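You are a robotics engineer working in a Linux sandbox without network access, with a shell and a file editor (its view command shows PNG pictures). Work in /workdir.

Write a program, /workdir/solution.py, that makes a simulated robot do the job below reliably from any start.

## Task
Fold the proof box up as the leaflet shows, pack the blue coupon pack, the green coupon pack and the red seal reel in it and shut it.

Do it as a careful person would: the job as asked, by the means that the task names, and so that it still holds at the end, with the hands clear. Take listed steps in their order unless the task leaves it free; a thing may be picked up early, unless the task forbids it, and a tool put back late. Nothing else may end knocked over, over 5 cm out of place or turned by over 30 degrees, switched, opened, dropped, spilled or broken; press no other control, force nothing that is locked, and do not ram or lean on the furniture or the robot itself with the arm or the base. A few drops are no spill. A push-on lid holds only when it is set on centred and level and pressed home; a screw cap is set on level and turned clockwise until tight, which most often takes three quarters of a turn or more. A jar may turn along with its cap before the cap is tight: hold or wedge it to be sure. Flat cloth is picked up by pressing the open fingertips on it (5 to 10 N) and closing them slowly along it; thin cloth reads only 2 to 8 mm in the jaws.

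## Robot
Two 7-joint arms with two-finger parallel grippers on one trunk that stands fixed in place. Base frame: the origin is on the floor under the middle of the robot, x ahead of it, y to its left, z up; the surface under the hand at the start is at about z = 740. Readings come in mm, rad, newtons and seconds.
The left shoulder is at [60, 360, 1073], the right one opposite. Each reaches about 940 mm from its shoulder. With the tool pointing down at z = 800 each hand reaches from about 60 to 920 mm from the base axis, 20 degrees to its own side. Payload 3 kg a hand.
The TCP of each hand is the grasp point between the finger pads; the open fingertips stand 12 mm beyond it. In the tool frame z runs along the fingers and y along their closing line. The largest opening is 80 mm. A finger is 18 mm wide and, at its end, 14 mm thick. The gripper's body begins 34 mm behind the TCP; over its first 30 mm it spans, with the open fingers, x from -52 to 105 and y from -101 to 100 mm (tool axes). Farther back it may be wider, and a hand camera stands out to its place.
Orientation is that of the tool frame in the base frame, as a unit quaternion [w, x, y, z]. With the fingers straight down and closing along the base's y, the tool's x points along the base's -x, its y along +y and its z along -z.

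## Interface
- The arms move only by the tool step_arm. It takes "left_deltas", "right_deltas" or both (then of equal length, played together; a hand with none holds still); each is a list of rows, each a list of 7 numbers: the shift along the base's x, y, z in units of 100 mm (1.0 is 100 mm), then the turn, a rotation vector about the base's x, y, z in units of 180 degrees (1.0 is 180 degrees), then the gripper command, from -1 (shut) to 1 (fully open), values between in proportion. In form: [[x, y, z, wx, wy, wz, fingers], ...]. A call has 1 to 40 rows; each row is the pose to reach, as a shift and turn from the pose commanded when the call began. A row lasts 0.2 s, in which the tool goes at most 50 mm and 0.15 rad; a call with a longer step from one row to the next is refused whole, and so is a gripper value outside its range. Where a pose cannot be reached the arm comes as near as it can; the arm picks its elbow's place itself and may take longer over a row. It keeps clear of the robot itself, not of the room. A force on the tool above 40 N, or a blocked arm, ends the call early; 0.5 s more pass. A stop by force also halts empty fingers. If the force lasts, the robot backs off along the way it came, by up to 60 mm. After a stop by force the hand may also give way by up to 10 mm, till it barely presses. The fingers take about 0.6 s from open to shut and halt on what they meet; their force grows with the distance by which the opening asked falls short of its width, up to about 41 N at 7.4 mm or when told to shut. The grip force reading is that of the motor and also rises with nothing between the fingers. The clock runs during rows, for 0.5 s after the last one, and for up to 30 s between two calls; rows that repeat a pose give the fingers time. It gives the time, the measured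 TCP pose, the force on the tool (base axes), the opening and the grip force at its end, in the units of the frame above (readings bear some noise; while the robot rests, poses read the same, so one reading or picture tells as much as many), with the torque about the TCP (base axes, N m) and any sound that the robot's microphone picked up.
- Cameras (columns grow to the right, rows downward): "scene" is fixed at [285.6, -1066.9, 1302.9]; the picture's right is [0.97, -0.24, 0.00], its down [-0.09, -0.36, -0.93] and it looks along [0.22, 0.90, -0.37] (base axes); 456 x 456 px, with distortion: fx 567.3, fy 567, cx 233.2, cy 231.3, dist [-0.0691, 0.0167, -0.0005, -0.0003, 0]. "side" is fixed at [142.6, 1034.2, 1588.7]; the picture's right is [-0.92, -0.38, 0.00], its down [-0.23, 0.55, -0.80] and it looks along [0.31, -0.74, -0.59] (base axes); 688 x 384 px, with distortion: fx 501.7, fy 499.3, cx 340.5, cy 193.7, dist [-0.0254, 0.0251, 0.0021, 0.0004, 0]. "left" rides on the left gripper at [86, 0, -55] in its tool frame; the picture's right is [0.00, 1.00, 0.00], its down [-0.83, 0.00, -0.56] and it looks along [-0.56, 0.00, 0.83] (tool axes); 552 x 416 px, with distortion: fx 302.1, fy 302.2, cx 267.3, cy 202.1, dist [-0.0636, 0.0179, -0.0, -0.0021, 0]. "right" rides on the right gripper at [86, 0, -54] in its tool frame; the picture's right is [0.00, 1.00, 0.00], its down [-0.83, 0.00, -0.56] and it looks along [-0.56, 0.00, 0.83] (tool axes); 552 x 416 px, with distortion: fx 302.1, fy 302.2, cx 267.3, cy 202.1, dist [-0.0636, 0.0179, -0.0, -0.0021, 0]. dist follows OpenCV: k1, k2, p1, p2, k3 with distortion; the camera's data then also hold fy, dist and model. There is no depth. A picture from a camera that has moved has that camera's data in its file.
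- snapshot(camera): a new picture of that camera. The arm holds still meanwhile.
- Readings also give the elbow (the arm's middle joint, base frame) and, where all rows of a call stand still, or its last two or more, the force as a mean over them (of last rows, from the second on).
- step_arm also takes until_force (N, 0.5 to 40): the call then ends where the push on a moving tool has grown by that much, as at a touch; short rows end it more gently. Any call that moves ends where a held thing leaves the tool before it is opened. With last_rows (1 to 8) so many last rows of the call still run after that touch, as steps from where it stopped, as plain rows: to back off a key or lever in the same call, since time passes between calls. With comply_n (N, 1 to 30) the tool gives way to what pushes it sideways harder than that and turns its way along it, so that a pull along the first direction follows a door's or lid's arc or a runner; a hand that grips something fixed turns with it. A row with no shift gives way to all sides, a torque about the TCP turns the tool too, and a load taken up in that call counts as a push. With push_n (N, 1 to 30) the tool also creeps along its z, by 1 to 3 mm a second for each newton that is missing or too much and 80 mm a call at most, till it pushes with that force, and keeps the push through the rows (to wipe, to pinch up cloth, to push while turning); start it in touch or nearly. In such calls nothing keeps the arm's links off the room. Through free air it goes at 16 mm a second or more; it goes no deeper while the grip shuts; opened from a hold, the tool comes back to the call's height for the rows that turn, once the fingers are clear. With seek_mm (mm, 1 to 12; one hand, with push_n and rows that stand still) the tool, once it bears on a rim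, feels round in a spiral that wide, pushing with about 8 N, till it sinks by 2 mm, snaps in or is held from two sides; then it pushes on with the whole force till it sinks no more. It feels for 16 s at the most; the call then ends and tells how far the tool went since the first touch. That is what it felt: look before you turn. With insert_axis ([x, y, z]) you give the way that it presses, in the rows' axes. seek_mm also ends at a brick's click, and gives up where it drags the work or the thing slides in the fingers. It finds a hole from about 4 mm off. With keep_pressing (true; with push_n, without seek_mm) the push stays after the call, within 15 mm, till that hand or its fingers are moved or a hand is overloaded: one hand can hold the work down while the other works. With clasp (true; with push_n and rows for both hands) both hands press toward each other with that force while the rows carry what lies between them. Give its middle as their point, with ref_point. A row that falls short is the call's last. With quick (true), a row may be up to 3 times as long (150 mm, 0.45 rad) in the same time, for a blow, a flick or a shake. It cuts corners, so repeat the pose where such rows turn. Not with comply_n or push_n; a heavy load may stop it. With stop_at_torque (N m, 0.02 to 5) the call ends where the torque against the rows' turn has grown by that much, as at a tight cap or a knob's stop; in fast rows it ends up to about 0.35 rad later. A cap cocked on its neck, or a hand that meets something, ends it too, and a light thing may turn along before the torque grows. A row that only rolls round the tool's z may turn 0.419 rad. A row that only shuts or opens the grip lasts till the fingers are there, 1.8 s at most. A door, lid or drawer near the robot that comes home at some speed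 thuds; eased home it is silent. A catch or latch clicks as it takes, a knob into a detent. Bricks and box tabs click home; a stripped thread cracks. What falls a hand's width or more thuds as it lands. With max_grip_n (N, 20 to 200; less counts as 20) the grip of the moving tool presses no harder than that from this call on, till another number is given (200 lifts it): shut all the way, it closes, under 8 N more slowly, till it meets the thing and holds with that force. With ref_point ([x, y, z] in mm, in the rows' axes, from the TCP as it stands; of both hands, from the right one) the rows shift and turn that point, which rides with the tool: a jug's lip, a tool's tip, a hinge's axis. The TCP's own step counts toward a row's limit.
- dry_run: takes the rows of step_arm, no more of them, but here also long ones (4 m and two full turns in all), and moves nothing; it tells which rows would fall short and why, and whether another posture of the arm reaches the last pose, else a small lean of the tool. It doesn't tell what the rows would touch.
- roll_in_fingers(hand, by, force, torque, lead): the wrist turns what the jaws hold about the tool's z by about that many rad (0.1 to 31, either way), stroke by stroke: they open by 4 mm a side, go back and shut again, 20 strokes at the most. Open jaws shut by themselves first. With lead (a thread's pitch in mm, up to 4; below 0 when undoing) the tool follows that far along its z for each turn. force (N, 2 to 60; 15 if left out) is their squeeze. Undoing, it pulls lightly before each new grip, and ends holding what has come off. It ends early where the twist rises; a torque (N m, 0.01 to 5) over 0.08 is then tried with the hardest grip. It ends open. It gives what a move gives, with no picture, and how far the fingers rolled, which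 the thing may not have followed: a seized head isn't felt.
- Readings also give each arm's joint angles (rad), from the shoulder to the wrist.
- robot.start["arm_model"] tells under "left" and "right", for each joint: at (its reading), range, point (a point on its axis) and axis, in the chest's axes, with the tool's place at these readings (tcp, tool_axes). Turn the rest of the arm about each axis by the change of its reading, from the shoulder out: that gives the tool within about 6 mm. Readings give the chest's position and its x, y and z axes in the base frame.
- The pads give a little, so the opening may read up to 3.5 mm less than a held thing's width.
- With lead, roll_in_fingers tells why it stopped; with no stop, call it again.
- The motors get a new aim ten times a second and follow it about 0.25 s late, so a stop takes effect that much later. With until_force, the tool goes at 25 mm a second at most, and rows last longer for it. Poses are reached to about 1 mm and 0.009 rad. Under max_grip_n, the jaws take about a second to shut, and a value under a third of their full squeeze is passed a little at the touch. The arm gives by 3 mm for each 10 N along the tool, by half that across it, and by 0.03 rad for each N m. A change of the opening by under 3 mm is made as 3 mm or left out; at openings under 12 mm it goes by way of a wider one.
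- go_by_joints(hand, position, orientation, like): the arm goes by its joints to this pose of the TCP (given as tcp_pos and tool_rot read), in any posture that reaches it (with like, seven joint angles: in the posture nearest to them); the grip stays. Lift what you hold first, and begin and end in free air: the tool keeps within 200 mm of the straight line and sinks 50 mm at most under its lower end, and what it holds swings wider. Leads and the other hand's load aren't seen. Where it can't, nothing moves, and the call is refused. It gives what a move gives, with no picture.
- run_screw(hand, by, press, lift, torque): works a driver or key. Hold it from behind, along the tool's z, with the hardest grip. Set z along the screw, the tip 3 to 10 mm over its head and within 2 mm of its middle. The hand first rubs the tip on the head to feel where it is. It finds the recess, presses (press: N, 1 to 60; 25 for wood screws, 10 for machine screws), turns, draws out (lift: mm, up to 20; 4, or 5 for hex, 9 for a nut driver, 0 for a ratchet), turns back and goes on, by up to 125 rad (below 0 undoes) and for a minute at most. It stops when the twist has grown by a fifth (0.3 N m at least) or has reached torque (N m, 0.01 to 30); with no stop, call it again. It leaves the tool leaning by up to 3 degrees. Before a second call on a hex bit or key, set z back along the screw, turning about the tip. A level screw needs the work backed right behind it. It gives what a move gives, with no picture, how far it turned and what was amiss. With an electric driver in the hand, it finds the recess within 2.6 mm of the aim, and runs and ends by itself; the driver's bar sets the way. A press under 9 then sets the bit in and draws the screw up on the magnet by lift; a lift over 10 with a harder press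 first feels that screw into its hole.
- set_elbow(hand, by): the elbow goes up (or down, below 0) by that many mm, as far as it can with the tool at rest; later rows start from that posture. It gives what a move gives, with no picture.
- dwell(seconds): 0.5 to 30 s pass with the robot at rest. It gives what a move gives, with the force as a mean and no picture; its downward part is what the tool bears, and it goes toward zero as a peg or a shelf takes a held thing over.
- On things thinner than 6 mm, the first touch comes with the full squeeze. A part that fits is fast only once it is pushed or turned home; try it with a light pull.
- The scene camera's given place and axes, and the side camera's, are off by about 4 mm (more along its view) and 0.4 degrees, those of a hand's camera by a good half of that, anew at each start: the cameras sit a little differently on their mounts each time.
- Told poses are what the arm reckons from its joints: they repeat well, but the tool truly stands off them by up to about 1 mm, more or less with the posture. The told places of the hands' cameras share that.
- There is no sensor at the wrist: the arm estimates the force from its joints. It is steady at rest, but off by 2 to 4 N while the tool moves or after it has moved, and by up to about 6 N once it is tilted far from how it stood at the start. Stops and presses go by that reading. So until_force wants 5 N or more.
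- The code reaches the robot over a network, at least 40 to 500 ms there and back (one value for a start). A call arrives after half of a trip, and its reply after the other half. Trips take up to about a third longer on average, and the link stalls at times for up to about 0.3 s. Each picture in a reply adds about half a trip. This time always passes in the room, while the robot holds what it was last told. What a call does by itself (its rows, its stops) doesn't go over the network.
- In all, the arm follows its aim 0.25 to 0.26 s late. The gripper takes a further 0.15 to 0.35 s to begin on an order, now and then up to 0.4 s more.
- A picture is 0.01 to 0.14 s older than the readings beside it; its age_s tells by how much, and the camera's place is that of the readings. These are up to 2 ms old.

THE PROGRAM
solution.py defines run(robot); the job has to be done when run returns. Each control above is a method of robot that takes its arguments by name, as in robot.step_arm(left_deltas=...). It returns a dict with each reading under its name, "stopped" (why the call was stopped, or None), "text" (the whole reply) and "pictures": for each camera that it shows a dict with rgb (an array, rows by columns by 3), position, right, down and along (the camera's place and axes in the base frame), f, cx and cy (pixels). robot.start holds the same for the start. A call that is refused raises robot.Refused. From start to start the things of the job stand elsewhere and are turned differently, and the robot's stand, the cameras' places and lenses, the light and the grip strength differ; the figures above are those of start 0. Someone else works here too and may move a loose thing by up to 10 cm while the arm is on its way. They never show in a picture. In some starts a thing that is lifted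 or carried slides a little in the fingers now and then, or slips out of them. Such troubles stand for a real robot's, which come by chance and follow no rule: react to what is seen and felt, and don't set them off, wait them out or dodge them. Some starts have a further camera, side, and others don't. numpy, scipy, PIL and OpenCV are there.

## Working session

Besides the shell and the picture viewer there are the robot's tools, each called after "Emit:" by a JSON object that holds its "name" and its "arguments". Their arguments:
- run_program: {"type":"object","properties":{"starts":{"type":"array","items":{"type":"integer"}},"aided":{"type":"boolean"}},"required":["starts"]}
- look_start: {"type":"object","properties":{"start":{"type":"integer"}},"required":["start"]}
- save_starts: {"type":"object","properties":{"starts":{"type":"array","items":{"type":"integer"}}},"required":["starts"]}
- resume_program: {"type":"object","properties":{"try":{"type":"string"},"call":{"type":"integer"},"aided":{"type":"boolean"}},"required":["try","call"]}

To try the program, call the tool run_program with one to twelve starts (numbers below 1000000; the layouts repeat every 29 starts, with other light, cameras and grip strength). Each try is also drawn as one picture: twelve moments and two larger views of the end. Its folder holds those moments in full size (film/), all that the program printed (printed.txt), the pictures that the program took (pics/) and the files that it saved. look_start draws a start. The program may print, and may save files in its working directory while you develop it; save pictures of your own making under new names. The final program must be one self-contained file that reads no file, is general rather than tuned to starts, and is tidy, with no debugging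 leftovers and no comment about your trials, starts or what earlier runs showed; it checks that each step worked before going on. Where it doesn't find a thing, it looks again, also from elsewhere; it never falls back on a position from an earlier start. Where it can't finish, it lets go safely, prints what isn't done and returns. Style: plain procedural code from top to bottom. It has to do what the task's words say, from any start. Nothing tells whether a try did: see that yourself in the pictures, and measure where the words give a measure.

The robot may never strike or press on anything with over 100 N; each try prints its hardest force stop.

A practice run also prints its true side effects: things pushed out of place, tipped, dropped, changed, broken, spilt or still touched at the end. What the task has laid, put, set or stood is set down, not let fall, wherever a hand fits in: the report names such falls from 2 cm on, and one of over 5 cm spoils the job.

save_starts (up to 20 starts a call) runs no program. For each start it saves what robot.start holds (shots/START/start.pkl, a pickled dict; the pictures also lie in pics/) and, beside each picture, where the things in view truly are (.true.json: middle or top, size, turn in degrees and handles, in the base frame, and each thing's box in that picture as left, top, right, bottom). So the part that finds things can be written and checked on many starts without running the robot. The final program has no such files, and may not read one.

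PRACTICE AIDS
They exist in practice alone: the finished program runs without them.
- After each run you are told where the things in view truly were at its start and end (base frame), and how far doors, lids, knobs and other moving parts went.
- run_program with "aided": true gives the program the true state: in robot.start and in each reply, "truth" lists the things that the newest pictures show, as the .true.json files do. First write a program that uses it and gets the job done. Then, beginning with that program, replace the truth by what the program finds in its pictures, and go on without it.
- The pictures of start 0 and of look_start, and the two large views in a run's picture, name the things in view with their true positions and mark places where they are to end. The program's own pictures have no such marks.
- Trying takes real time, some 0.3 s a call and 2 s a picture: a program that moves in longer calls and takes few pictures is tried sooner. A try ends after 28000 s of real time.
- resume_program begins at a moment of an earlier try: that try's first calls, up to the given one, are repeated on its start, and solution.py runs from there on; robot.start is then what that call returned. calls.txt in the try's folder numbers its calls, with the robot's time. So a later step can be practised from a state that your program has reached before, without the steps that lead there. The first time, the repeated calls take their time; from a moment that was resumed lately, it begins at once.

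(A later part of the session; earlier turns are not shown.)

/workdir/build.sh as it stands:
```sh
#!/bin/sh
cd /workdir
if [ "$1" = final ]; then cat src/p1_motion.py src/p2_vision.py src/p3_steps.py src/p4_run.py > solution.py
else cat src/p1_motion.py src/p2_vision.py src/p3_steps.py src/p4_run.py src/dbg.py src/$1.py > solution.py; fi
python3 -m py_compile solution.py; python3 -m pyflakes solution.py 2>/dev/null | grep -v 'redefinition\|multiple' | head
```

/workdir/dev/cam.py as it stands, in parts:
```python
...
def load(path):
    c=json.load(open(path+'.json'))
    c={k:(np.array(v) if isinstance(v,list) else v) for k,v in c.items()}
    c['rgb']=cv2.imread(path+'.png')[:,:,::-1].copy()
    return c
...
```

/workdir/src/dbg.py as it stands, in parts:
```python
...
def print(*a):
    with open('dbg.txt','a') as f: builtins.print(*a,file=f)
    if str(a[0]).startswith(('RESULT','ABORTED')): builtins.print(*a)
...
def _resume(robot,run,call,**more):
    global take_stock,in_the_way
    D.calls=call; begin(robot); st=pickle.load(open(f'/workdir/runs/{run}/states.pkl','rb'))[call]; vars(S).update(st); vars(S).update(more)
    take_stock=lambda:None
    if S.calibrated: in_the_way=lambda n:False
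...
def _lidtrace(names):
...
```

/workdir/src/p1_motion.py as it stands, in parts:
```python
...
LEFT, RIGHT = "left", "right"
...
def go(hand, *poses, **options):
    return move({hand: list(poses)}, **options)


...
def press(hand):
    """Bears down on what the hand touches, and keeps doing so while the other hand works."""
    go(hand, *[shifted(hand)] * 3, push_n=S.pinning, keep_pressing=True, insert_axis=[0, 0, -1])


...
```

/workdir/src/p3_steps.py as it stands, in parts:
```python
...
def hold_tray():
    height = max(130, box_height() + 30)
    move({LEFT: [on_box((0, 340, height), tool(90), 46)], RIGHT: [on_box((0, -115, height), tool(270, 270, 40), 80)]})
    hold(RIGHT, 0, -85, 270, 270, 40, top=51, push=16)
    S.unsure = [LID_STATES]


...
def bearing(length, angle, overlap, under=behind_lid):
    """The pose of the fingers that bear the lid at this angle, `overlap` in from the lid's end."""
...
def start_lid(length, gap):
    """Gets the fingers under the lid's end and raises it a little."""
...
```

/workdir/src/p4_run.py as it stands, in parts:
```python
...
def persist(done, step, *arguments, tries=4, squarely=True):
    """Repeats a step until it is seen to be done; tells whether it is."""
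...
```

```bash
cd /workdir && cat src/p2_vision.py
```

```text
# ---------------------------------------------------------------- the blank

CARD = 3.0


def both(outline):
    """An outline that is symmetric about the box's Y axis, from its half at X > 0."""
    return outline + [(-x, y) for x, y in reversed(outline)]


def panels_of_blank():
    """name: (parent, point on the crease, direction away from the crease, convex outline when flat)"""
    panels = {
        "bottom": (None, (0, 0), 0, both([(91.5, -86.5), (91.5, 86.5)])),
        "front wall": ("bottom", (0, -86.5), 270, both([(91.5, -134.5), (91.5, -86.5)])),
        "wall top": ("front wall", (0, -134.5), 270, both([(88, -141.3), (88, -134.5)])),
        "inner wall": ("wall top", (0, -141.3), 270, both([(85.5, -187.3), (88.3, -141.3)])),
        "back wall": ("bottom", (0, 86.5), 90, both([(91.5, 86.5), (91.5, 134.5)])),
        "lid": ("back wall", (0, 134.5), 90, both([(87, 134.5), (87, 297.7)])),
        "flap": ("lid", (0, 297.7), 90, both([(82, 297.7), (70, 336.5)])),
    }
    for name, sign in (("near", -1), ("far", 1)):
        out = 90 - 90 * sign
        half = {
            "side": ("bottom", (91.5, 0), out, [(91.5, -83), (139.5, -83), (139.5, 83), (91.5, 83)]),
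            "front ear": (name + " side", (115, -83), 270,
                          [(94, -83), (94, -143), (127, -143), (137.5, -125), (137.5, -83)]),
            "back ear": (name + " side", (115, 83), 90,
                         [(94, 83), (94, 137.3), (127, 137.3), (137.5, 121), (137.5, 83)]),
            "wing": ("lid", (87, 0), out,
                     [(87, 138), (102, 147), (115, 161.5), (124, 179), (127, 192), (127, 275), (87, 290.5)]),
            "tab": ("inner wall", (0, -186.5), 270, [(31, -186.5), (34, -190.3), (66, -190.3), (69, -186.5)]),
        }
        for part, (parent, (x, y), away, outline) in half.items():
            panels[f"{name} {part}"] = (parent, (sign * x, y), away, [(sign * u, v) for u, v in outline])
    return panels


PANELS = panels_of_blank()
PRISMS = {name: np.array([(x, y, z) for z in (0, CARD) for x, y in panel[3]], float) for name, panel in PANELS.items()}


def fold_up(box, angles):
    """For each panel the rotation and shift from the flat blank to where it is in the work frame."""
    placed = {"bottom": (turn(UP, box[2]), np.array([box[0], box[1], 0.0]))}
    for name, (parent, (x, y), away, _) in PANELS.items():
        if parent:
            rotation, shift = placed[parent]
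            crease = np.array([x, y, CARD / 2])
            bent = rotation @ turn(toward(away - 90), angles[name]) if angles[name] else rotation
            placed[name] = (bent, shift + rotation @ crease - bent @ crease)
    return placed


# ---------------------------------------------------------------- pictures

def view_from(shot, camera, hand_pose):
    view = SimpleNamespace(camera=camera, rgb=np.asarray(shot["rgb"], np.float32),
                           position=(np.array(shot["position"]) - UP * TABLE_Z) * S.mirror,
                           axes=np.array([shot["right"], shot["down"], shot["along"]]) * S.mirror,
                           focal=np.array([shot["f"], shot.get("fy", shot["f"])]),
                           centre=np.array([shot["cx"], shot["cy"]]), lens=shot.get("dist", [0] * 5))
    position, axes, width = hand_pose
    view.clear = np.ones(view.rgb.shape[:2], np.uint8)
    for sign in (-1, 1):
        finger = [(x, sign * (width / 2 + y), z) for x, y, z in
                  ((10, -1, 12), (10, 15, 12), (-10, -1, 12), (-10, -1, -8), (-18, 8, -36), (12, 16, -8), (12, 38, -30))]
        corners = pixels(view, position + np.array(finger) @ axes.T)
        cv2.fillConvexPoly(view.clear, cv2.convexHull(np.int32(corners)), 0)
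    view.clear = cv2.erode(view.clear, np.ones((15, 15), np.uint8))
    return view


def look(hand):
    camera = arm(hand)
    view = view_from(S.robot.snapshot(camera=camera)["pictures"][camera], camera, (*measured(hand), opening(hand)))
    if camera not in S.grey:
        S.grey[camera] = commonest_tint(view)
    return coloured(view)


def commonest_tint(view):
    """The tint of the bare table, which is grey, in this camera."""
    rgb = cv2.blur(view.rgb, (5, 5))[view.clear > 0] + 2
    tints = np.log(rgb[:, [0, 2]] / rgb[:, [1]])
    counts = np.histogram2d(*tints.T, bins=61, range=[[-0.305, 0.305]] * 2)[0]
    red, blue = np.unravel_index(cv2.GaussianBlur(counts, (0, 0), 1.5).argmax(), counts.shape)
    return np.exp(np.array([red - 30, 0, blue - 30], np.float32) / 100)


def coloured(view):
    """Adds the colours as logarithms, free of the camera's tint, and how far each pixel is brown card."""
    view.log = np.log(cv2.GaussianBlur(view.rgb, (0, 0), 0.7) / S.grey[view.camera] + 2)
    red, green, blue = np.moveaxis(view.log, -1, 0)
    view.card = np.clip((red - blue - 0.12) / 0.3, 0, 1) * (red - green < 0.55)
    return view


def pinhole(view, points, mount=None):
    """Where points of the work frame fall in the camera, at unit depth."""
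    mount = S.mount[view.camera] if mount is None else mount
    seen = (np.asarray(points, float) - view.position) @ view.axes.T
    seen = seen + mount[:3] + np.cross(np.radians(mount[3:]), seen)
    return seen[..., :2] / np.maximum(seen[..., 2:], 1.0)


def through_lens(view, flat):
    k1, k2, p1, p2, k3 = view.lens
    x, y = np.moveaxis(np.clip(flat, -1.5, 1.5), -1, 0)
    r2 = x * x + y * y
    gain = 1 + k1 * r2 + k2 * r2 ** 2 + k3 * r2 ** 3
    bent = [x * gain + 2 * p1 * x * y + p2 * (r2 + 2 * x * x), y * gain + p1 * (r2 + 2 * y * y) + 2 * p2 * x * y]
    return np.stack(bent, -1) * view.focal + view.centre


def pixels(view, points):
    return through_lens(view, pinhole(view, points))


def sample(image, at):
    at = np.float32(at)
    return cv2.remap(image, at[..., 0], at[..., 1], cv2.INTER_LINEAR)


def grid(xs, ys, z):
    return np.stack(np.broadcast_arrays(xs[:, None], ys[None, :], z), -1)


def from_above(views, points, layer):
    """The mean of a layer of the views at a grid of points; NaN where none of them sees the point."""
    total, count = 0.0, 0.0
    for view in views:
        at = pixels(view, points)
        seen = sample(np.float32(view.clear), at) > 0.99
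        total = total + sample(np.float32(layer(view)), at) * seen
        count = count + seen
    return np.where(count > 0, total / np.maximum(count, 1), np.nan)


# ---------------------------------------------------------------- finding the box

def search_box(views, angles, middle, spread):
    """The box's rough pose within `spread` of `middle`, by matching its outline from above; or None."""
    cell, half = 5.0, 75
    xs, ys = np.arange(100, 1000, cell), np.arange(-800, 800, cell)
    points = grid(xs, ys, CARD)
    card = from_above(views, points, lambda view: view.card)
    card = np.pad(np.float32(np.nan_to_num(2 * card - 1)), half)
    allowed = np.uint8(np.all(abs(points[..., :2] - middle[:2]) < spread[:2], axis=-1))
    best = (-np.inf, None)
    for yaw in middle[2] + np.arange(-spread[2], spread[2], 3):
        shape = np.zeros((2 * half + 1,) * 2, np.float32)
        for name, (rotation, shift) in fold_up((0, 0, yaw), angles).items():
            corners = (PRISMS[name] @ rotation.T + shift)[:, [1, 0]] / cell + half
            cv2.fillConvexPoly(shape, cv2.convexHull(np.int32(corners * 16)), 1, shift=4)
        rim = cv2.dilate(shape, np.ones((9, 9), np.uint8)) - shape
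        pattern = shape / shape.sum() - rim / rim.sum()
        _, score, _, (j, i) = cv2.minMaxLoc(cv2.matchTemplate(card, pattern, cv2.TM_CCORR), allowed)
        best = max(best, (score, np.array([xs[i], ys[j], yaw], float)), key=lambda found: found[0])
    return best[1] if best[0] > 0.8 else None


def outline_of(view, placed):
    """The panels' outlines in the camera, and the mask that they fill at `scale` pixels a unit."""
    scale, middle = 300, 400
    mask, hulls = np.zeros((2 * middle, 2 * middle), np.uint8), {}
    for name, (rotation, shift) in placed.items():
        flat = np.clip(pinhole(view, PRISMS[name] @ rotation.T + shift), -20, 20)
        order = cv2.convexHull(np.float32(flat), returnPoints=False).ravel()
        hulls[name] = (order, flat)
        cv2.fillConvexPoly(mask, np.int32((flat[order] * scale + middle) * 16), 1, shift=4)
    return hulls, lambda flat: sample(mask, flat * scale + middle)


def edges_seen(view, placed, reach):
    """Points on the box's outline, each with the card's edge found within `reach` pixels of it."""
    hulls, covered = outline_of(view, placed)
    names, points, normals = [], [], []
    for name, (order, flat) in hulls.items():
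        for a, b in zip(order, np.roll(order, -1)):
            along = flat[b] - flat[a]
            count = min(int(np.linalg.norm(along) * view.focal[0] / 6), 60)
            for t in (np.arange(count) + 0.5) / max(count, 1):
                names.append(name)
                points.append(PRISMS[name][a] * (1 - t) + PRISMS[name][b] * t)
                normals.append(np.array([along[1], -along[0]]) / np.linalg.norm(along))
    names, points, normals = np.array(names), np.array(points), np.array(normals)
    flat = pinhole(view, place_points(names, points, placed))
    offsets = np.arange(-reach - 4, reach + 4.1, 0.5)
    lines = flat[:, None] + normals[:, None] * offsets[:, None] / view.focal[0]
    at = through_lens(view, lines)
    close = abs(offsets) <= 5
    usable = ~covered(lines)[:, (offsets >= 2) & close].any(1) & sample(view.clear, at)[:, close].all(1)
    card = sample(view.card, at)
    kernel = np.concatenate([np.ones(8), [0], -np.ones(8)]) / 8
    drop = np.lib.stride_tricks.sliding_window_view(card, 17, axis=1) @ kernel
    peak = (drop - 0.15 * abs(offsets[8:-8]) / reach).argmax(1)
    rows = np.arange(len(peak))
    window = card[rows[:, None], peak[:, None] + np.arange(17)]
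    found = usable & (drop[rows, peak] > 0.55) & (peak > 0) & (peak < drop.shape[1] - 1)
    offset = offsets[peak] - 0.25 + 0.5 * window.sum(1)
    target = flat + normals * offset[:, None] / view.focal[0]
    return SimpleNamespace(view=view, names=names[found], points=points[found], normals=normals[found],
                           target=target[found], expected=usable.sum())


def place_points(names, points, placed):
    result = np.empty_like(points)
    for name in np.unique(names):
        rotation, shift = placed[name]
        result[names == name] = points[names == name] @ rotation.T + shift
    return result


def misses(edges, placed, mount=None):
    flat = pinhole(edges.view, place_points(edges.names, edges.points, placed), mount)
    return ((flat - edges.target) * edges.normals).sum(1) * edges.view.focal[0]


def fit_box(views, box, angles, loose=(), calibrate=False):
    """Fits the box's pose and its `loose` creases to the views, and if asked the cameras' mounts.

    Gives the pose, the angles and the share of the outline that was found where it should be.
    """
    cameras = sorted({view.camera for view in views}) if calibrate else []
    guess = np.concatenate([box, [angles[name] for name in loose], np.zeros(6 * len(cameras))])
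    spread = np.array([100, 100, 100] + [6] * len(loose) + [0.5, 0.5, 0.7, 0.05, 0.05, 0.05] * len(cameras))

    def unpack(values):
        mounts = dict(zip(cameras, values[3 + len(loose):].reshape(-1, 6)))
        return values[:3], {**angles, **dict(zip(loose, values[3:]))}, mounts

    def residuals(values, softness):
        pose, bends, mounts = unpack(values)
        placed = fold_up(pose, bends)
        errors = np.concatenate([misses(edges, placed, mounts.get(edges.view.camera)) for edges in found])
        errors = np.sign(errors) * softness * np.sqrt(np.log1p((errors / softness) ** 2))
        return np.concatenate([errors, (values - guess) / spread])

    values = guess
    for reach in (22, 10, 4):
        placed = fold_up(*unpack(values)[:2])
        found = [edges_seen(view, placed, reach) for view in views]
        if sum(len(edges.names) for edges in found) < 30:
            return box, angles, 0.0
        values = least_squares(residuals, values, args=(reach / 4,), x_scale=np.minimum(spread, 1), max_nfev=12).x
        S.mount.update(unpack(values)[2])
    pose, bends, _ = unpack(values)
    good = sum((abs(misses(edges, fold_up(pose, bends))) < 2).sum() for edges in found)
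    return pose, bends, good / sum(edges.expected for edges in found)


def likeliest(views, choices):
    """Of several settings for some creases, the one whose outline agrees best with the views."""
    across = np.stack(np.meshgrid(np.arange(-1, 1, 0.008), np.arange(-0.7, 0.7, 0.008)), -1)
    scores = np.array([-0.2 * sum(abs(S.angles[name] - angle) for name, angle in choice.items()) for choice in choices])
    for view in views:
        at = through_lens(view, across)
        evidence = (2 * sample(view.card, at) - 1) * sample(view.clear, at)
        for i, choice in enumerate(choices):
            covered = outline_of(view, fold_up(S.box, {**S.angles, **choice}))[1]
            scores[i] += (evidence * covered(across)).sum()
    return choices[scores.argmax()]


# ---------------------------------------------------------------- finding the other things

ITEMS = {"blue coupon pack": SimpleNamespace(channel=2, width=48, radius=54, seat=(27, 41)),
         "green coupon pack": SimpleNamespace(channel=1, width=48, radius=54, seat=(27, -26)),
         "red seal reel": SimpleNamespace(channel=0, width=52, radius=27, seat=(-53, 0))}
ITEM_HEIGHT = 21.5
CELL = 4.0
XS, YS = np.arange(160, 960, CELL), np.arange(-760, 760, CELL)


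def colour_of(view, name):
    """How far each pixel has the item's colour, from 0 to 1."""
    red, green, blue = np.moveaxis(view.log, -1, 0)
    lead = (red - green - 0.2, np.minimum(green - red, 3 * (green - blue)), np.minimum(blue - red, 2 * (blue - green)))
    return np.clip((lead[ITEMS[name].channel] - 0.15) / 0.3, 0, 1)


def warmth(view):
    return view.log[..., 0] - view.log[..., 2]


def search_item(views, name):
    """The item's rough place: a patch of its colour and size that is not part of something larger."""
    points = grid(XS, YS, ITEM_HEIGHT)
    maps = np.nan_to_num([from_above([view], points, lambda v: colour_of(v, name)) for view in views])
    grey = abs(from_above(views, points, warmth)) < 0.1
    joined = cv2.morphologyEx(np.uint8(maps.max(0) > 0.6), cv2.MORPH_CLOSE, np.ones((5, 5), np.uint8))
    count, labels, stats, _ = cv2.connectedComponentsWithStats(joined)
    best = (0, None)
    for label in range(1, count):
        area = stats[label, cv2.CC_STAT_AREA] * CELL ** 2
        if 400 < area < 6500:
            weight = maps.sum(0) * (labels == label)
            middle = (points[..., :2] * weight[..., None]).sum((0, 1)) / weight.sum()
            ring = abs(np.linalg.norm(points[..., :2] - middle, axis=-1) - 75) < 15
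            surround = max(grey[ring].mean(), float(np.all(abs(to_box([*middle, 0])[:2] - (0, 110)) < (130, 230))))
            best = max(best, (surround * min(area, 1500), middle), key=lambda found: found[0])
    return best[1] if best[0] > 200 else None


def table_edge(views):
    """How far ahead the table begins: where the picture brightens along its whole width."""
    light = from_above(views, grid(XS[XS < 560], YS[abs(YS) < 480], 0), lambda view: view.log[..., 1])
    light = np.nan_to_num(light[4:] - light[:-4])
    step = np.median(light, axis=1)
    peaks = [i for i in range(1, len(step) - 1) if step[i] > max(0.1, 0.2 * step.max()) and step[i] >= step[i - 1:i + 2].max()]
    if not peaks:
        raise Trouble("the table's edge was not found")
    return XS[peaks[-1] + 2]


def footprint(box, x_half, y_from, y_to):
    """Each cell's distance from a rectangle in the box frame."""
    x, y, _ = np.moveaxis(to_box(grid(XS, YS, 0), box), -1, 0)
    return np.hypot(np.maximum(abs(x) - x_half, 0), np.maximum(np.maximum(y_from - y, y - y_to), 0))


def distance_from(place):
    return np.linalg.norm(grid(XS, YS, 0)[..., :2] - place, axis=-1)


def clutter(views):
    """The cells of the table that are taken up by things that have no part in the job."""
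    taken = ~(abs(from_above(views, grid(XS, YS, 0), warmth)) < 0.1)
    taken &= (footprint(S.box, 140, -191, 337) > 10) & (XS[:, None] > S.edge + 10)
    for name, place in S.places.items():
        taken &= distance_from(place) > ITEMS[name].radius + 25
    return cv2.morphologyEx(np.uint8(taken), cv2.MORPH_OPEN, np.ones((5, 5), np.uint8)) > 0
```

```bash
cd /workdir && cat > src/t3.py <<'EOF'
def swing_lid():
    hold_tray()
    start_lid(164, 28)
    for angle in range(30, 131, 10):
        go(LEFT, bearing(164, angle, 18), step=25)
    raise SystemExit
def run(robot):
    _resume(robot,'091_start4',439)
    _lidtrace(['shut','swing_lid','tuck_flap'])
    try: print('RESULT',persist(is_shut, shut, tries=1, squarely=False))
    except SystemExit: pass
EOF
./build.sh t3
```

```text
(no output)
```

Emit:
{"name": "resume_program", "arguments": {"try": "runs/091_start4", "call": 439, "aided": true}}

```text
start 4: the program ran to its end; ended at 873 s after 26 calls; force stops 1, the hardest at 40 N; side effects: none; picture: runs/094_start4/film.png
truly, at the start (base frame, mm): proof box middle [588.0, -153.0, 741.0], turned 26.0 degrees; blue coupon pack middle [544.0, 230.0, 750.0], turned -22.0 degrees; proof box inside top [588.0, -151.0, 743.0], turned 26.0 degrees; green coupon pack middle [838.0, 262.0, 750.0], turned 137.0 degrees; red seal reel middle [554.0, -556.0, 751.0], turned 60.0 degrees; proof box left front ear middle [535.0, -305.0, 741.0], turned to -0.0 degrees (shut 90.0, open 0.0); proof box wall top middle [650.0, -277.0, 741.0], turned to -0.0 degrees (shut 90.0, open 0.0); proof box front wall middle [637.0, -252.0, 741.0], turned to -0.0 degrees (shut 90.0, open 0.0); proof box inner wall middle [662.0, -301.0, 741.0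], turned to -0.0 degrees (shut 90.0, open 0.0); proof box lid flap middle [447.0, 131.0, 741.0], turned to 0.0 degrees (shut 90.0, open 0.0); proof box left side middle [485.0, -204.0, 741.0], turned to 0.0 degrees (shut 90.0, open 0.0); proof box lid middle [492.0, 41.0, 741.0], turned to -0.0 degrees (shut 90.0, open 0.0); proof box right lid wing middle [586.0, 91.0, 741.0], turned to 0.0 degrees (shut 90.0, open 0.0); proof box left lid wing middle [396.0, -3.0, 741.0], turned to 0.0 degrees (shut 90.0, open 0.0); proof box right front ear middle [742.0, -202.0, 741.0], turned to -0.0 degrees (shut 90.0, open 0.0); proof box left back ear middle [436.0, -105.0, 741.0], turned to 0.0 degrees (shut 90.0, open 0.0)
truly, at the end (base frame, mm): proof box middle [576.0, -117.0, 741.0], turned 2.0 degrees; blue coupon pack middle [603.0, -73.0, 753.0], turned 2.0 degrees; proof box inside top [576.0, -115.0, 743.0], turned 2.0 degrees; green coupon pack middle [607.0, -141.0, 753.0], turned -178.0 degrees; red seal reel middle [521.0, -119.0, 754.0], turned 69.0 degrees; proof box lid flap middle [567.0, 178.0, 808.0], turned to 68.1 degrees (shut 90.0, open 0.0); proof box wall top middle [579.0, -200.0, 790.0], turned to 89.3 degrees (shut 90.0, open 0.0); proof box right lid wing middle [657.0, 98.0, 787.0], turned to 89.7 degrees (shut 90.0, open 0.0); proof box lid middle [569.0, 97.0, 768.0], turned to 7.3 degrees (shut 90.0, open 0.0); proof box inner wall middle [579.0, -196.0, 766.0], turned to 89.9 degrees (shut 90.0, open 0.0); proof box front wall middle [579.0, -203.0, 766.0], turned to 89.4 degrees (shut 90.0, open 0.0); proof box left lid wing middle [482.0, 92.0, 787.0], turned to 89.2 degrees (shut 90.0, open 0.0); proof box right front ear middle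 [641.0, -198.0, 766.0], turned to 89.6 degrees (shut 90.0, open 0.0); proof box right side middle [668.0, -114.0, 766.0], turned to 89.2 degrees (shut 90.0, open 0.0); proof box left side middle [484.0, -119.0, 766.0], turned to 89.2 degrees (shut 90.0, open 0.0); proof box right back ear middle [638.0, -29.0, 766.0], turned to 84.5 degrees (shut 90.0, open 0.0)
truly, parts that move: proof box left front ear turns from 90 (shut) to 0 (open) degrees: -0 at the start, -0 to -0 on the way, -0 at the end; proof box wall top turns from 90 (shut) to 0 (open) degrees: -0 at the start, -0 to 89.3 on the way, 89.3 at the end; proof box front wall turns from 90 (shut) to 0 (open) degrees: -0 at the start, -0 to 89.4 on the way, 89.4 at the end; proof box inner wall turns from 90 (shut) to 0 (open) degrees: -0 at the start, -0 to 89.9 on the way, 89.9 at the end; proof box lid flap turns from 90 (shut) to 0 (open) degrees: 0 at the start, 0 to 68.2 on the way, 68.1 at the end; proof box left side turns from 90 (shut) to 0 (open) degrees: 0 at the start, 0 to 89.2 on the way, 89.2 at the end; proof box lid turns from 90 (shut) to 0 (open) degrees: -0 at the start, -0 to 27.7 on the way, 7.3 at the end; proof box right lid wing turns from 90 (shut) to 0 (open) degrees: 0 at the start, 0 to 89.7 on the way, 89.7 at the end
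RESULT False
```

```bash
cd /workdir && cat runs/094_start4/dbg.txt; cat runs/094_start4/calls.txt | tail -30
```

```text
  449 L1491 l bw 18.6 lid 10.9 lf 68.2 fwY [-87.7   1. ] flaphinge [273.4  97. ] L [261.5  83.9] [ 2.1 -2.3] R [-72.2  62.6] [ 2.2 15.5]
  451 L1491 l bw 20.9 lid 20.1 lf 68.1 fwY [-87.7   1. ] flaphinge [253.4 126. ] L [243.4 113.2] [ 1.1 -1.3] R [-72.1  62.6] [ 2.6 14.7]
  453 L1491 l bw 25.6 lid 26.6 lf 68.1 fwY [-87.7   1. ] flaphinge [229.4 151. ] L [220.6 138.3] [ 1.3 -1. ] R [-72.1  62.7] [ 2.2 15.1]
  #454 [856] shut/swing_lid/traced stopped in row 2 (right hand): the force on the tool passed its limit at 40 N (the readings are from ('l', [568.0, 117.0, 882.0], [0.3, -0.6, -0.5])
  455 L1491 l bw 35.2 lid 15.1 lf 68.1 fwY [-87.7   1. ] flaphinge [228.4 155. ] L [217.5 140.1] [-0.6 -0.5] R [-72.  63.] [1.2 4.8]
shut: stopped in row 2 (right hand): the force on the tool passed its limit at 40 N (the readings are from after the stop); the commanded pose is now the measured one
  TROUBLE 455 [('shut', 1213), ('swing_lid', 1491), ('go', 176), ('traced', 1477), ('move', 171)]
  #463 go_by_joints left 
#465 persist: [ 577.3 -116.2    2.2] err [1.  0.4 0.6] | bw=6 lid=10 flap=67 nw=90 fw=90 | TRUE fw=89 iw=90 llw=89 ls=89 lid=7 lf=68 rbe=84 rfe=90 rlw=90 rs=89 wt=89
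RESULT False
436 827.9 s step_arm
437 831.0 s step_arm
438 831.4 s snapshot
439 832.0 s snapshot
440 835.7 s step_arm
441 837.2 s step_arm
442 838.5 s step_arm
443 840.5 s step_arm
444 841.9 s step_arm
445 844.0 s step_arm
446 846.1 s step_arm
447 849.0 s step_arm
448 850.1 s step_arm
449 850.5 s snapshot
450 852.0 s step_arm
451 852.4 s snapshot
452 854.0 s step_arm
453 854.4 s snapshot
454 855.8 s step_arm
455 856.2 s snapshot
456 856.7 s snapshot
457 858.9 s step_arm
458 860.7 s step_arm
459 862.3 s step_arm
460 864.1 s step_arm
461 865.8 s step_arm
462 869.5 s step_arm
463 871.7 s go_by_joints
464 872.0 s snapshot
465 872.6 s snapshot
```

```bash
cd /workdir && cat > dev/wingmap.py <<'EOF'
import numpy as np
out=np.array([(87,138),(102,147),(115,161.5),(124,179),(127,192),(127,275),(87,290.5)],float)
pts=np.concatenate([np.linspace(a,b,30) for a,b in zip(out[:-1],out[1:])])
r=pts[:,1]-134.5; d=pts[:,0]-87
# ear: at Y 81.5..84.5, top z 47.5
for bw in range(10,96,5):
    res=None
    for th in range(0,121):
        t=np.radians(bw+th); h=np.array([86.5+48*np.cos(np.radians(bw)),1.5+48*np.sin(np.radians(bw))])
        P=h+r[:,None]*[np.cos(t),np.sin(t)]+d[:,None]*[-np.sin(t),np.cos(t)]
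        if ((P[:,0]>81.5)&(P[:,0]<84.5)&(P[:,1]<47.5)).any(): res=th;break
    print(bw,res,None if res is None else bw+res)
EOF
python3 dev/wingmap.py
cat > src/t3.py <<'EOF'
def swing_lid():
    hold_tray()
    start_lid(164, 28)
    for angle in range(40, 131, 10):
        try: go(LEFT, bearing(164, angle, 18), step=25)
        except Trouble as t:
            print(t); press(RIGHT)
    raise SystemExit
def run(robot):
    _resume(robot,'091_start4',439)
    _lidtrace(['shut','swing_lid','tuck_flap'])
    try: print('RESULT',persist(is_shut, shut, tries=1, squarely=False))
    except SystemExit: pass
EOF
./build.sh t3
```

```text
10 95 105
15 92 107
20 88 108
25 85 110
30 82 112
35 78 113
40 75 115
45 71 116
50 68 118
55 66 121
60 63 123
65 60 125
70 58 128
75 58 133
80 60 140
85 68 153
90 90 180
95 None None
```

Emit:
{"name": "resume_program", "arguments": {"try": "runs/091_start4", "call": 439, "aided": true}}

```text
start 4: the program ran to its end; ended at 868 s after 28 calls; force stops 0; side effects: proof box roll is still touched; proof box lid is still touched; picture: runs/095_start4/film.png
truly, at the start (base frame, mm): proof box middle [588.0, -153.0, 741.0], turned 26.0 degrees; blue coupon pack middle [544.0, 230.0, 750.0], turned -22.0 degrees; proof box inside top [588.0, -151.0, 743.0], turned 26.0 degrees; green coupon pack middle [838.0, 262.0, 750.0], turned 137.0 degrees; red seal reel middle [554.0, -556.0, 751.0], turned 60.0 degrees; proof box left front ear middle [535.0, -305.0, 741.0], turned to -0.0 degrees (shut 90.0, open 0.0); proof box wall top middle [650.0, -277.0, 741.0], turned to -0.0 degrees (shut 90.0, open 0.0); proof box front wall middle [637.0, -252.0, 741.0], turned to -0.0 degrees (shut 90.0, open 0.0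); proof box inner wall middle [662.0, -301.0, 741.0], turned to -0.0 degrees (shut 90.0, open 0.0); proof box lid flap middle [447.0, 131.0, 741.0], turned to 0.0 degrees (shut 90.0, open 0.0); proof box left side middle [485.0, -204.0, 741.0], turned to 0.0 degrees (shut 90.0, open 0.0); proof box lid middle [492.0, 41.0, 741.0], turned to -0.0 degrees (shut 90.0, open 0.0); proof box right lid wing middle [586.0, 91.0, 741.0], turned to 0.0 degrees (shut 90.0, open 0.0); proof box left lid wing middle [396.0, -3.0, 741.0], turned to 0.0 degrees (shut 90.0, open 0.0); proof box right front ear middle [742.0, -202.0, 741.0], turned to -0.0 degrees (shut 90.0, open 0.0); proof box left back ear middle [436.0, -105.0, 741.0], turned to 0.0 degrees (shut 90.0, open 0.0)
truly, at the end (base frame, mm): proof box middle [577.0, -116.0, 742.0], turned 2.0 degrees; blue coupon pack middle [603.0, -72.0, 754.0], turned 2.0 degrees; proof box inside top [577.0, -114.0, 743.0], turned 2.0 degrees; green coupon pack middle [607.0, -140.0, 754.0], turned -179.0 degrees; red seal reel middle [522.0, -118.0, 754.0], turned 68.0 degrees; proof box wall top middle [579.0, -200.0, 790.0], turned to 89.3 degrees (shut 90.0, open 0.0); proof box front wall middle [579.0, -203.0, 766.0], turned to 89.4 degrees (shut 90.0, open 0.0); proof box inner wall middle [579.0, -196.0, 766.0], turned to 89.9 degrees (shut 90.0, open 0.0); proof box lid flap middle [578.0, -152.0, 911.0], turned to 68.1 degrees (shut 90.0, open 0.0); proof box lid middle [576.0, -81.0, 853.0], turned to 38.5 degrees (shut 90.0, open 0.0); proof box right front ear middle [642.0, -197.0, 766.0], turned to 89.6 degrees (shut 90.0, open 0.0); proof box right lid wing middle [663.0, -95.0, 844.0], turned to 89.7 degrees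 (shut 90.0, open 0.0); proof box left lid wing middle [489.0, -101.0, 844.0], turned to 89.2 degrees (shut 90.0, open 0.0); proof box right side middle [668.0, -113.0, 766.0], turned to 89.2 degrees (shut 90.0, open 0.0); proof box left side middle [485.0, -119.0, 766.0], turned to 89.2 degrees (shut 90.0, open 0.0); proof box back wall middle [574.0, -30.0, 766.0], turned to 90.5 degrees (shut 90.0, open 0.0)
truly, parts that move: proof box left front ear turns from 90 (shut) to 0 (open) degrees: -0 at the start, -0 to -0 on the way, -0 at the end; proof box wall top turns from 90 (shut) to 0 (open) degrees: -0 at the start, -0 to 89.3 on the way, 89.3 at the end; proof box front wall turns from 90 (shut) to 0 (open) degrees: -0 at the start, -0 to 89.4 on the way, 89.4 at the end; proof box inner wall turns from 90 (shut) to 0 (open) degrees: -0 at the start, -0 to 89.9 on the way, 89.9 at the end; proof box lid flap turns from 90 (shut) to 0 (open) degrees: 0 at the start, 0 to 70.5 on the way, 68.1 at the end; proof box left side turns from 90 (shut) to 0 (open) degrees: 0 at the start, 0 to 89.2 on the way, 89.2 at the end; proof box lid turns from 90 (shut) to 0 (open) degrees: -0 at the start, -0 to 38.5 on the way, 38.5 at the end; proof box right lid wing turns from 90 (shut) to 0 (open) degrees: 0 at the start, 0 to 89.7 on the way, 89.7 at the end
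```

```bash
cd /workdir && cat runs/095_start4/dbg.txt | cut -c1-200
```

```text
  449 L1491 l bw 20.9 lid 20.3 lf 68.1 fwY [-86.7   1. ] flaphinge [253.4 126. ] L [243.3 113.3] [ 1.9 -1.1] R [-71.7  62.6] [ 3.1 14.9]
  451 L1491 l bw 25.1 lid 26.8 lf 68.1 fwY [-86.7   1. ] flaphinge [229.4 151. ] L [221.9 138.6] [ 1.3 -2. ] R [-71.9  62.7] [ 1.9 15.9]
  453 L1491 l bw 41.2 lid 18.7 lf 68.1 fwY [-86.7   1. ] flaphinge [203.4 174. ] L [196.7 159. ] [ 1.1 -0.9] R [-71.5  62.7] [ 2.7 16.1]
  455 L1491 l bw 50.6 lid 18.6 lf 68.1 fwY [-86.7   1. ] flaphinge [174.4 191. ] L [169.9 174.5] [ 1.1 -1.2] R [-71.5  62.7] [ 2.9 15.4]
  457 L1491 l bw 58.9 lid 20.2 lf 68.1 fwY [-86.7   1. ] flaphinge [141.4 203. ] L [140.2 184.9] [ 2. -1.] R [-71.5  62.7] [ 3.2 15.8]
  459 L1491 l bw 66.7 lid 22.3 lf 68.1 fwY [-86.7   1. ] flaphinge [107.3 209. ] L [109.1 190. ] [1.9 0.1] R [-71.5  62.7] [ 2.7 15.8]
  461 L1491 l bw 74.8 lid 23.6 lf 68.1 fwY [-86.7   1. ] flaphinge [ 74.3 209. ] L [ 78.6 190.6] [ 2.1 -0.6] R [-71.6  62.7] [ 2.  15.9]
  463 L1491 l bw 83.6 lid 24.2 lf 68.1 fwY [-86.7   1. ] flaphinge [ 41.3 204. ] L [ 49.5 185.7] [ 2.8 -1.5] R [-71.6  62.7] [ 2.8 15.5]
  465 L1491 l bw 90.5 lid 26.8 lf 68.1 fwY [-86.7   1. ] flaphinge [ 10.3 194. ] L [ 21.7 176.3] [ 1.5 -0.4] R [-71.6  62.7] [ 2.5 15.3]
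  467 L1491 l bw 90.5 lid 38.5 lf 68.1 fwY [-86.7   1. ] flaphinge [-17.7 176. ] L [ -4.1 162.5] [ 2.5 -0.7] R [-71.8  62.6] [ 2.1 15.9]
```

```bash
cd /workdir && cat > dev/ears.py <<'EOF'
import pickle,sys,glob
for d in sorted(glob.glob('runs/%s_start*'%sys.argv[1])):
    try: L=pickle.load(open(d+'/log.pkl','rb'))
    except Exception as e: continue
    out=[];last={}
    for e in L:
        if not e['truth']: continue
        for t in e['truth']:
            n=t['name'].replace('proof box ','')
            if n in sys.argv[2:]:
                k=''.join(x[0] for x in n.split()); v=round(t['now'],1)
                if abs(v-last.get(k,0))>0.6: out.append(f"{e['call']}:{k}={v}"); last[k]=v
    print(d[5:],' '.join(out))
EOF
python3 dev/ears.py 091 'left back ear' 'right back ear'; python3 dev/ears.py 091 'back wall' lid | cut -c1-420
```

```text
091_start1 96:lbe=-13.3 135:rbe=-9.9 177:rbe=88.2 231:rbe=87.3 261:lbe=87.9
091_start13 100:lbe=-9.9 129:rbe=-10.5 171:rbe=88.5 171:lbe=88.5 224:rbe=87.8 258:rbe=88.5 378:rbe=81.2
091_start16 128:lbe=-11.1 157:rbe=-10.4 199:rbe=87.2 199:lbe=88.6 252:rbe=86.4 287:rbe=87.2 398:rbe=80.6
091_start18 108:lbe=-9.3 137:rbe=-11.6 179:rbe=88.9 179:lbe=88.0 234:rbe=88.1 269:rbe=88.9
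091_start19 96:lbe=-11.8 125:rbe=-10.2 167:rbe=88.1 221:rbe=87.2 255:rbe=88.0 361:lbe=88.5 375:rbe=79.7
091_start25 65:lbe=-10.7 94:rbe=-13.1 136:rbe=88.7 136:lbe=88.3
091_start26 125:lbe=-10.7 154:rbe=-11.5 196:rbe=87.9 196:lbe=87.6 249:rbe=87.3 282:rbe=87.9 396:rbe=79.1
091_start3 84:lbe=-9.5 112:rbe=-13.1 154:rbe=88.4 209:rbe=87.7 243:rbe=88.4 358:lbe=88.6
091_start4 82:lbe=-12.6 111:rbe=-9.6 153:rbe=87.4 207:rbe=86.7 241:rbe=87.4 340:lbe=87.9 354:rbe=79.4
091_start7 81:lbe=-10.9 110:rbe=-10.3 152:rbe=88.7 206:rbe=88.1 240:rbe=88.7 336:lbe=88.3 350:rbe=85.4
091_start1 261:l=2.5 295:bw=4.8 295:l=36.9 306:l=5.8 317:bw=4.0 317:l=35.7 328:l=6.3 359:l=4.6
091_start13 247:l=30.4 258:l=3.7 299:l=3.1 378:bw=1.1 429:l=3.7 474:l=92.6
091_start16 275:l=31.6 287:l=3.7 383:bw=2.5 480:l=92.6
091_start18 258:l=31.9 269:l=4.1 365:bw=2.4 462:l=92.4
091_start19 244:l=34.5 255:l=3.9 296:l=3.2 361:bw=1.4 449:l=22.8 467:l=24.3 485:l=25.0
091_start25 233:l=30.6 244:l=4.2 357:bw=1.9 442:l=92.7
091_start26 272:l=33.0 282:l=4.1 382:bw=2.6 467:l=31.2
091_start3 232:l=32.6 243:l=4.1 358:bw=2.6 440:l=92.7
091_start4 230:l=33.5 241:l=3.9 340:bw=2.6 456:l=30.5
091_start7 229:l=30.6 240:l=3.7 336:bw=2.4 432:l=92.5
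```

```bash
cd /workdir && cut -c1-260 runs/091_start1/dbg.txt | tail -42
```

```text
#205 raise_front: [ 439.4 -115.7    0.1] err [ 1.7  1.3 -0.2] | fw=20 ns=88 fs=87 | TRUE fw=13 wt=9
  #223 [379] persist/roll_front/latch stopped in row 10 (right hand): the force on the tool changed by as much as was asked; the commanded heard: click, click ('r', [440.0, -199.0, 758.0], [-0.3, 1.0, 1.3])
  #230 go_by_joints right 
#232 roll_front: [ 439.3 -116.7   -0.1] err [ 2.1 -1.1 -0.2] |  | TRUE fw=89 iw=90 lfe=90 ls=89 rfe=90 rs=89 wt=89
  #252 [420] persist/fold_back_wall/start_lid stopped in row 10 (right hand): the force on the tool passed its limit at 40 N (the readings are fro ('l', [442.0, 197.0, 846.0], [-0.9, 0.3, -2.1])
fold back wall: stopped in row 10 (right hand): the force on the tool passed its limit at 40 N (the readings are from after the stop); the commanded pose is now the measured one
  TROUBLE 252 [('fold_back_wall', 1143), ('start_lid', 1131), ('go', 176), ('move', 171)]
  #260 go_by_joints left 
#262 persist: [ 441.  -144.8   -0.1] err [ 2.3 -1.  -0.1] | bw=-3 lid=4 | TRUE lbe=88 lid=2
  #271 go_by_joints left 
#273 slide_box: [ 436.9 -113.2   -0.1] err [ 2.1 -0.6 -0.2] | bw=-3 lid=7 | TRUE 
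  #305 go_by_joints left 
#307 fold_back_wall: [ 437.1 -114.4   -0.3] err [ 1.8 -1.  -0. ] | bw=-1 lid=10 | TRUE lid=6
  #327 go_by_joints left 
#329 fold_back_wall: [ 437.7 -114.5   -0.4] err [ 2.2 -0.4 -0.3] | bw=-1 lid=10 | TRUE 
  #358 go_by_joints right 
#360 fold_wing/fold_lengthwise: [ 440.2 -115.7    0.6] err [ 1.9 -1.6  0.7] | bw=2 lid=7 nw=104 | TRUE llw=89
  #388 go_by_joints left 
#390 fold_wing/fold_lengthwise: [ 439.1 -114.5    0.6] err [ 1.8 -1.4  0.6] | bw=6 lid=2 nw=103 fw=92 | TRUE rlw=90
  #417 go_by_joints left 
#419 fold_flap: [ 440.5 -115.4    0.8] err [ 1.8 -1.7  0.5] | bw=7 lid=1 flap=67 nw=103 fw=93 | TRUE lf=70
  #421 go_by_joints left 
#423 pack: [ 440.5 -115.     0.8] err [ 1.8 -1.4  0.5] | bw=6 lid=2 flap=67 nw=102 fw=93 | TRUE 
  #426 sight blue [324.5 470.7] 47 err (array([2.5, 1.7]), 750, 1)
  #429 [738] persist/pack/pick  left hand out of reach, approached as far as the arm can: row 1 (row 1: the arm would meet the robot's body; short by 12.0 mm and 0.0 rad) ('l', [324.0, 471.0, 811.0], [-0.5, -1.5, -2.7])
pack blue coupon pack: a pose is out of reach
  TROUBLE 429 [('pack', 747), ('pick', 715), ('go', 176), ('move', 171)]
  #436 go_by_joints left 
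#438 persist: [ 440.4 -115.     0.8] err [ 1.7 -1.3  0.5] | bw=6 lid=2 flap=67 nw=101 fw=93 | TRUE 
#441 pack: [ 440.3 -115.1    0.8] err [ 1.7 -1.5  0.5] | bw=7 lid=2 flap=67 nw=101 fw=93 | TRUE 
  #444 sight blue [324.5 471.2] 45 err (array([2.5, 2.2]), 750, -1)
  #447 [763] persist/pack/pick  left hand out of reach, approached as far as the arm can: row 1 (row 1: joint 4 at its end (1 is at the shoulder); short by 15.0 mm and 0.0 rad) ('l', [324.0, 472.0, 813.0], [-0.8, -0.1, -1.2])
pack blue coupon pack: a pose is out of reach
  TROUBLE 447 [('pack', 747), ('pick', 715), ('go', 176), ('move', 171)]
  #454 go_by_joints left 
#456 persist: [ 440.5 -115.3    0.9] err [ 1.9 -1.7  0.6] | bw=6 lid=2 flap=66 nw=101 fw=92 | TRUE 
#459 pack: [ 440.6 -115.3    0.9] err [ 2.  -1.7  0.6] | bw=7 lid=1 flap=67 nw=100 fw=93 | TRUE 
  #462 sight blue [324.  470.7] 46 err (array([2. , 1.7]), 750, 0)
  #465 [787] persist/pack/pick  left hand out of reach, approached as far as the arm can: row 1 (row 1: the arm would meet the robot's body; short by 13.0 mm and 0.0 rad) ('l', [324.0, 471.0, 812.0], [-2.3, 0.1, -0.9])
pack blue coupon pack: a pose is out of reach
  TROUBLE 465 [('pack', 747), ('pick', 715), ('go', 176), ('move', 171)]
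ABORTED
```

```bash
cd /workdir && ls runs/091_start1/pics | tr '\n' ' ' | cut -c1-1500; echo; cat dev/m.py; sed -n 236,300p runs/091_start1/calls.txt | tr '\n' ';'
```

```text
000_left.json 000_left.png 000_right.json 000_right.png 000_scene.json 000_scene.png 000_side.json 000_side.png 002_left.json 002_left.png 003_right.json 003_right.png 005_left.json 005_left.png 006_right.json 006_right.png 009_left.json 009_left.png 010_right.json 010_right.png 013_left.json 013_left.png 014_right.json 014_right.png 018_right.json 018_right.png 020_right.json 020_right.png 021_scene.json 021_scene.png 028_left.json 028_left.png 029_right.json 029_right.png 033_right.json 033_right.png 037_right.json 037_right.png 041_right.json 041_right.png 066_left.json 066_left.png 067_right.json 067_right.png 069_left.json 069_left.png 070_right.json 070_right.png 073_left.json 073_left.png 074_right.json 074_right.png 076_left.json 076_left.png 077_right.json 077_right.png 081_left.json 081_left.png 082_right.json 082_right.png 117_left.json 117_left.png 118_right.json 118_right.png 128_left.json 128_left.png 129_right.json 129_right.png 161_left.json 161_left.png 162_right.json 162_right.png 209_left.json 209_left.png 210_right.json 210_right.png 239_left.json 239_left.png 240_right.json 240_right.png 268_left.json 268_left.png 269_right.json 269_right.png 291_scene.json 291_scene.png 299_left.json 299_left.png 300_right.json 300_right.png 311_left.json 311_left.png 312_right.json 312_right.png 335_right.json 335_right.png 348_left.json 348_left.png 349_right.json 349_right.png 359_right.json 359_right.png 371_left.json 371_left.png 372_right.json 372_right.png 404_lef

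import sys,glob,cv2,numpy as np,os
# usage: m.py cols scale spec...   spec = RUN[_start]:idx,a-b,...
cols=int(sys.argv[1]); sc=float(sys.argv[2]); fs=[]
for spec in sys.argv[3:]:
    r,idx=spec.split(':')
    if r=='last': ds=sorted(glob.glob('runs/*'))[-1:]
    elif '_' in r: a,b=r.split('_'); ds=glob.glob(f'runs/{int(a):03d}_start{b}')
    else: ds=sorted(glob.glob(f'runs/{int(r):03d}_*'))
    for d in ds:
        allf=sorted((f for f in glob.glob(d+'/pics/*.png') if not os.path.basename(f).startswith('000')),key=lambda f:int(os.path.basename(f).split('_')[0]))
        for a in idx.split(','):
            if a[0]=='c': fs+=glob.glob(d+f'/pics/{int(a[1:]):03d}_*.png')
            elif a[0]=='f': fs.append(sorted(glob.glob(d+'/film/*'))[int(a[1:])])
            elif '..' in a: i,j=a.split('..'); fs+=allf[int(i) if i else None:int(j) if j else None]
            else: fs.append(allf[int(a)])
ims=[]
for f in fs:
    im=cv2.imread(f)
    if '_left' in f or '_right' in f: im=im[::-1,::-1]
    im=np.clip(im*min(2.0,125/max(1,np.median(im))),0,255).astype(np.uint8)
    im=cv2.resize(im,None,fx=sc,fy=sc,interpolation=cv2.INTER_CUBIC if sc>1 else cv2.INTER_AREA)
    cv2.putText(im,f.split('/')[1].split('start')[1]+':'+os.path.basename(f)[:-4],(4,16),0,0.5,(0,255,255),2); ims.append(im)
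H=max(i.shape[0] for i in ims); Wd=max(i.shape[1] for i in ims)
rows=(len(ims)+cols-1)//cols
o=np.zeros((rows*H,cols*Wd,3),np.uint8)
for k,i in enumerate(ims): o[k//cols*H:k//cols*H+i.shape[0],k%cols*Wd:k%cols*Wd+i.shape[1]]=i
cv2.imwrite('dev/a.png',o); print(o.shape,len(ims))
236 399.6 s step_arm;237 400.8 s step_arm;238 402.3 s step_arm;239 403.3 s step_arm;240 405.1 s step_arm;241 406.0 s step_arm;242 407.2 s step_arm;243 408.9 s step_arm;244 409.7 s step_arm;245 410.6 s step_arm;246 411.5 s step_arm;247 412.6 s step_arm;248 413.7 s step_arm;249 414.8 s step_arm;250 416.0 s step_arm;251 417.2 s step_arm;252 420.2 s step_arm;253 420.3 s snapshot;254 421.9 s step_arm;255 423.5 s step_arm;256 424.8 s step_arm;257 426.4 s step_arm;258 427.9 s step_arm;259 431.5 s step_arm;260 435.8 s go_by_joints;261 436.0 s snapshot;262 436.2 s snapshot;263 438.4 s step_arm;264 439.6 s step_arm;265 441.2 s step_arm;266 442.6 s step_arm;267 446.4 s step_arm;268 447.7 s step_arm;269 449.6 s step_arm;270 451.4 s step_arm;271 454.2 s go_by_joints;272 454.3 s snapshot;273 454.6 s snapshot;274 458.1 s step_arm;275 459.3 s step_arm;276 460.4 s step_arm;277 462.1 s step_arm;278 463.3 s step_arm;279 464.9 s step_arm;280 466.0 s step_arm;281 467.8 s step_arm;282 468.7 s step_arm;283 469.9 s step_arm;284 471.6 s step_arm;285 472.4 s step_arm;286 473.3 s step_arm;287 474.1 s step_arm;288 475.2 s step_arm;289 476.2 s step_arm;290 477.3 s step_arm;291 478.5 s step_arm;292 479.8 s step_arm;293 482.6 s step_arm;294 487.6 s step_arm;295 487.7 s snapshot;296 493.2 s step_arm;297 496.9 s step_arm;298 501.3 s step_arm;299 503.8 s step_arm;300 508.5 s dwell;
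```

```bash
cd /workdir && python3 dev/m.py 3 0.8 91_1:c291,c335,c359,c348,c349,c459 ; python3 - <<'EOF'
import pickle
L=pickle.load(open('/workdir/runs/091_start1/log.pkl','rb'))
for e in L:
    if e['call'] in (295,317):
        print(e['call'],e['who'],{k:v for k,v in e['reply'].items() if 'force' in k or 'tcp' in k})
        for t in e['truth']:
            print('  ',t['name'],t.get('centre'),t.get('now'),t.get('tilt'))
EOF
```

```text
(730, 1326, 3) 5
295 do_the_job/persist/fold_back_wall {'left_tcp_pos': [437.6, -94.2, 949.5], 'left_force': [-1.6, 1.0, 0.3], 'left_grip_force': 0.1, 'right_tcp_pos': [438.7, -199.0, 805.6], 'right_force': [-0.9, -0.3, 23.2], 'right_grip_force': 0.1}
   proof box [436.0, -114.0, 741.0] None 0
   blue coupon pack [322.0, 469.0, 750.0] None 0
   proof box inside None None None
   green coupon pack [633.0, 329.0, 750.0] None 0
   red seal reel [569.0, -396.0, 751.0] None 0
   proof box wall top [436.0, -197.0, 790.0] 89.0 None
   proof box front wall [436.0, -200.0, 766.0] 89.8 None
   proof box inner wall [436.0, -193.0, 766.0] 90.1 None
   proof box right front ear [499.0, -197.0, 766.0] 89.6 None
   proof box left front ear [374.0, -197.0, 766.0] 89.6 None
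   proof box right side [528.0, -114.0, 766.0] 89.2 None
   proof box left side [344.0, -114.0, 766.0] 89.2 None
   proof box right back ear [501.0, -29.0, 766.0] 87.2 None
   proof box left back ear [371.0, -29.0, 766.0] 87.9 None
   proof box back wall [436.0, -3.0, 744.0] 4.8 None
   proof box lid [436.0, 82.0, 800.0] 36.9 None
317 do_the_job/persist/fold_back_wall {'left_tcp_pos': [436.4, -95.2, 950.6], 'left_force': [-1.1, -0.1, -0.9], 'left_grip_force': 0.0, 'right_tcp_pos': [437.7, -199.8, 805.6], 'right_force': [-2.9, 1.2, 23.4], 'right_grip_force': 0.0}
   proof box [436.0, -113.0, 742.0] None 0
   blue coupon pack [322.0, 469.0, 750.0] None 0
   proof box inside None None None
   green coupon pack [633.0, 329.0, 750.0] None 0
   red seal reel [569.0, -396.0, 751.0] None 0
   proof box wall top [436.0, -197.0, 790.0] 89.6 None
   proof box front wall [436.0, -200.0, 766.0] 89.4 None
   proof box inner wall [436.0, -193.0, 766.0] 89.5 None
   proof box right front ear [498.0, -197.0, 766.0] 89.6 None
   proof box left front ear [373.0, -197.0, 766.0] 89.6 None
   proof box right side [528.0, -114.0, 766.0] 89.2 None
   proof box left side [344.0, -113.0, 766.0] 89.2 None
   proof box right back ear [501.0, -29.0, 766.0] 87.2 None
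   proof box left back ear [371.0, -29.0, 766.0] 87.9 None
   proof box back wall [436.0, -3.0, 744.0] 4.0 None
   proof box lid [436.0, 84.0, 798.0] 35.7 None
```

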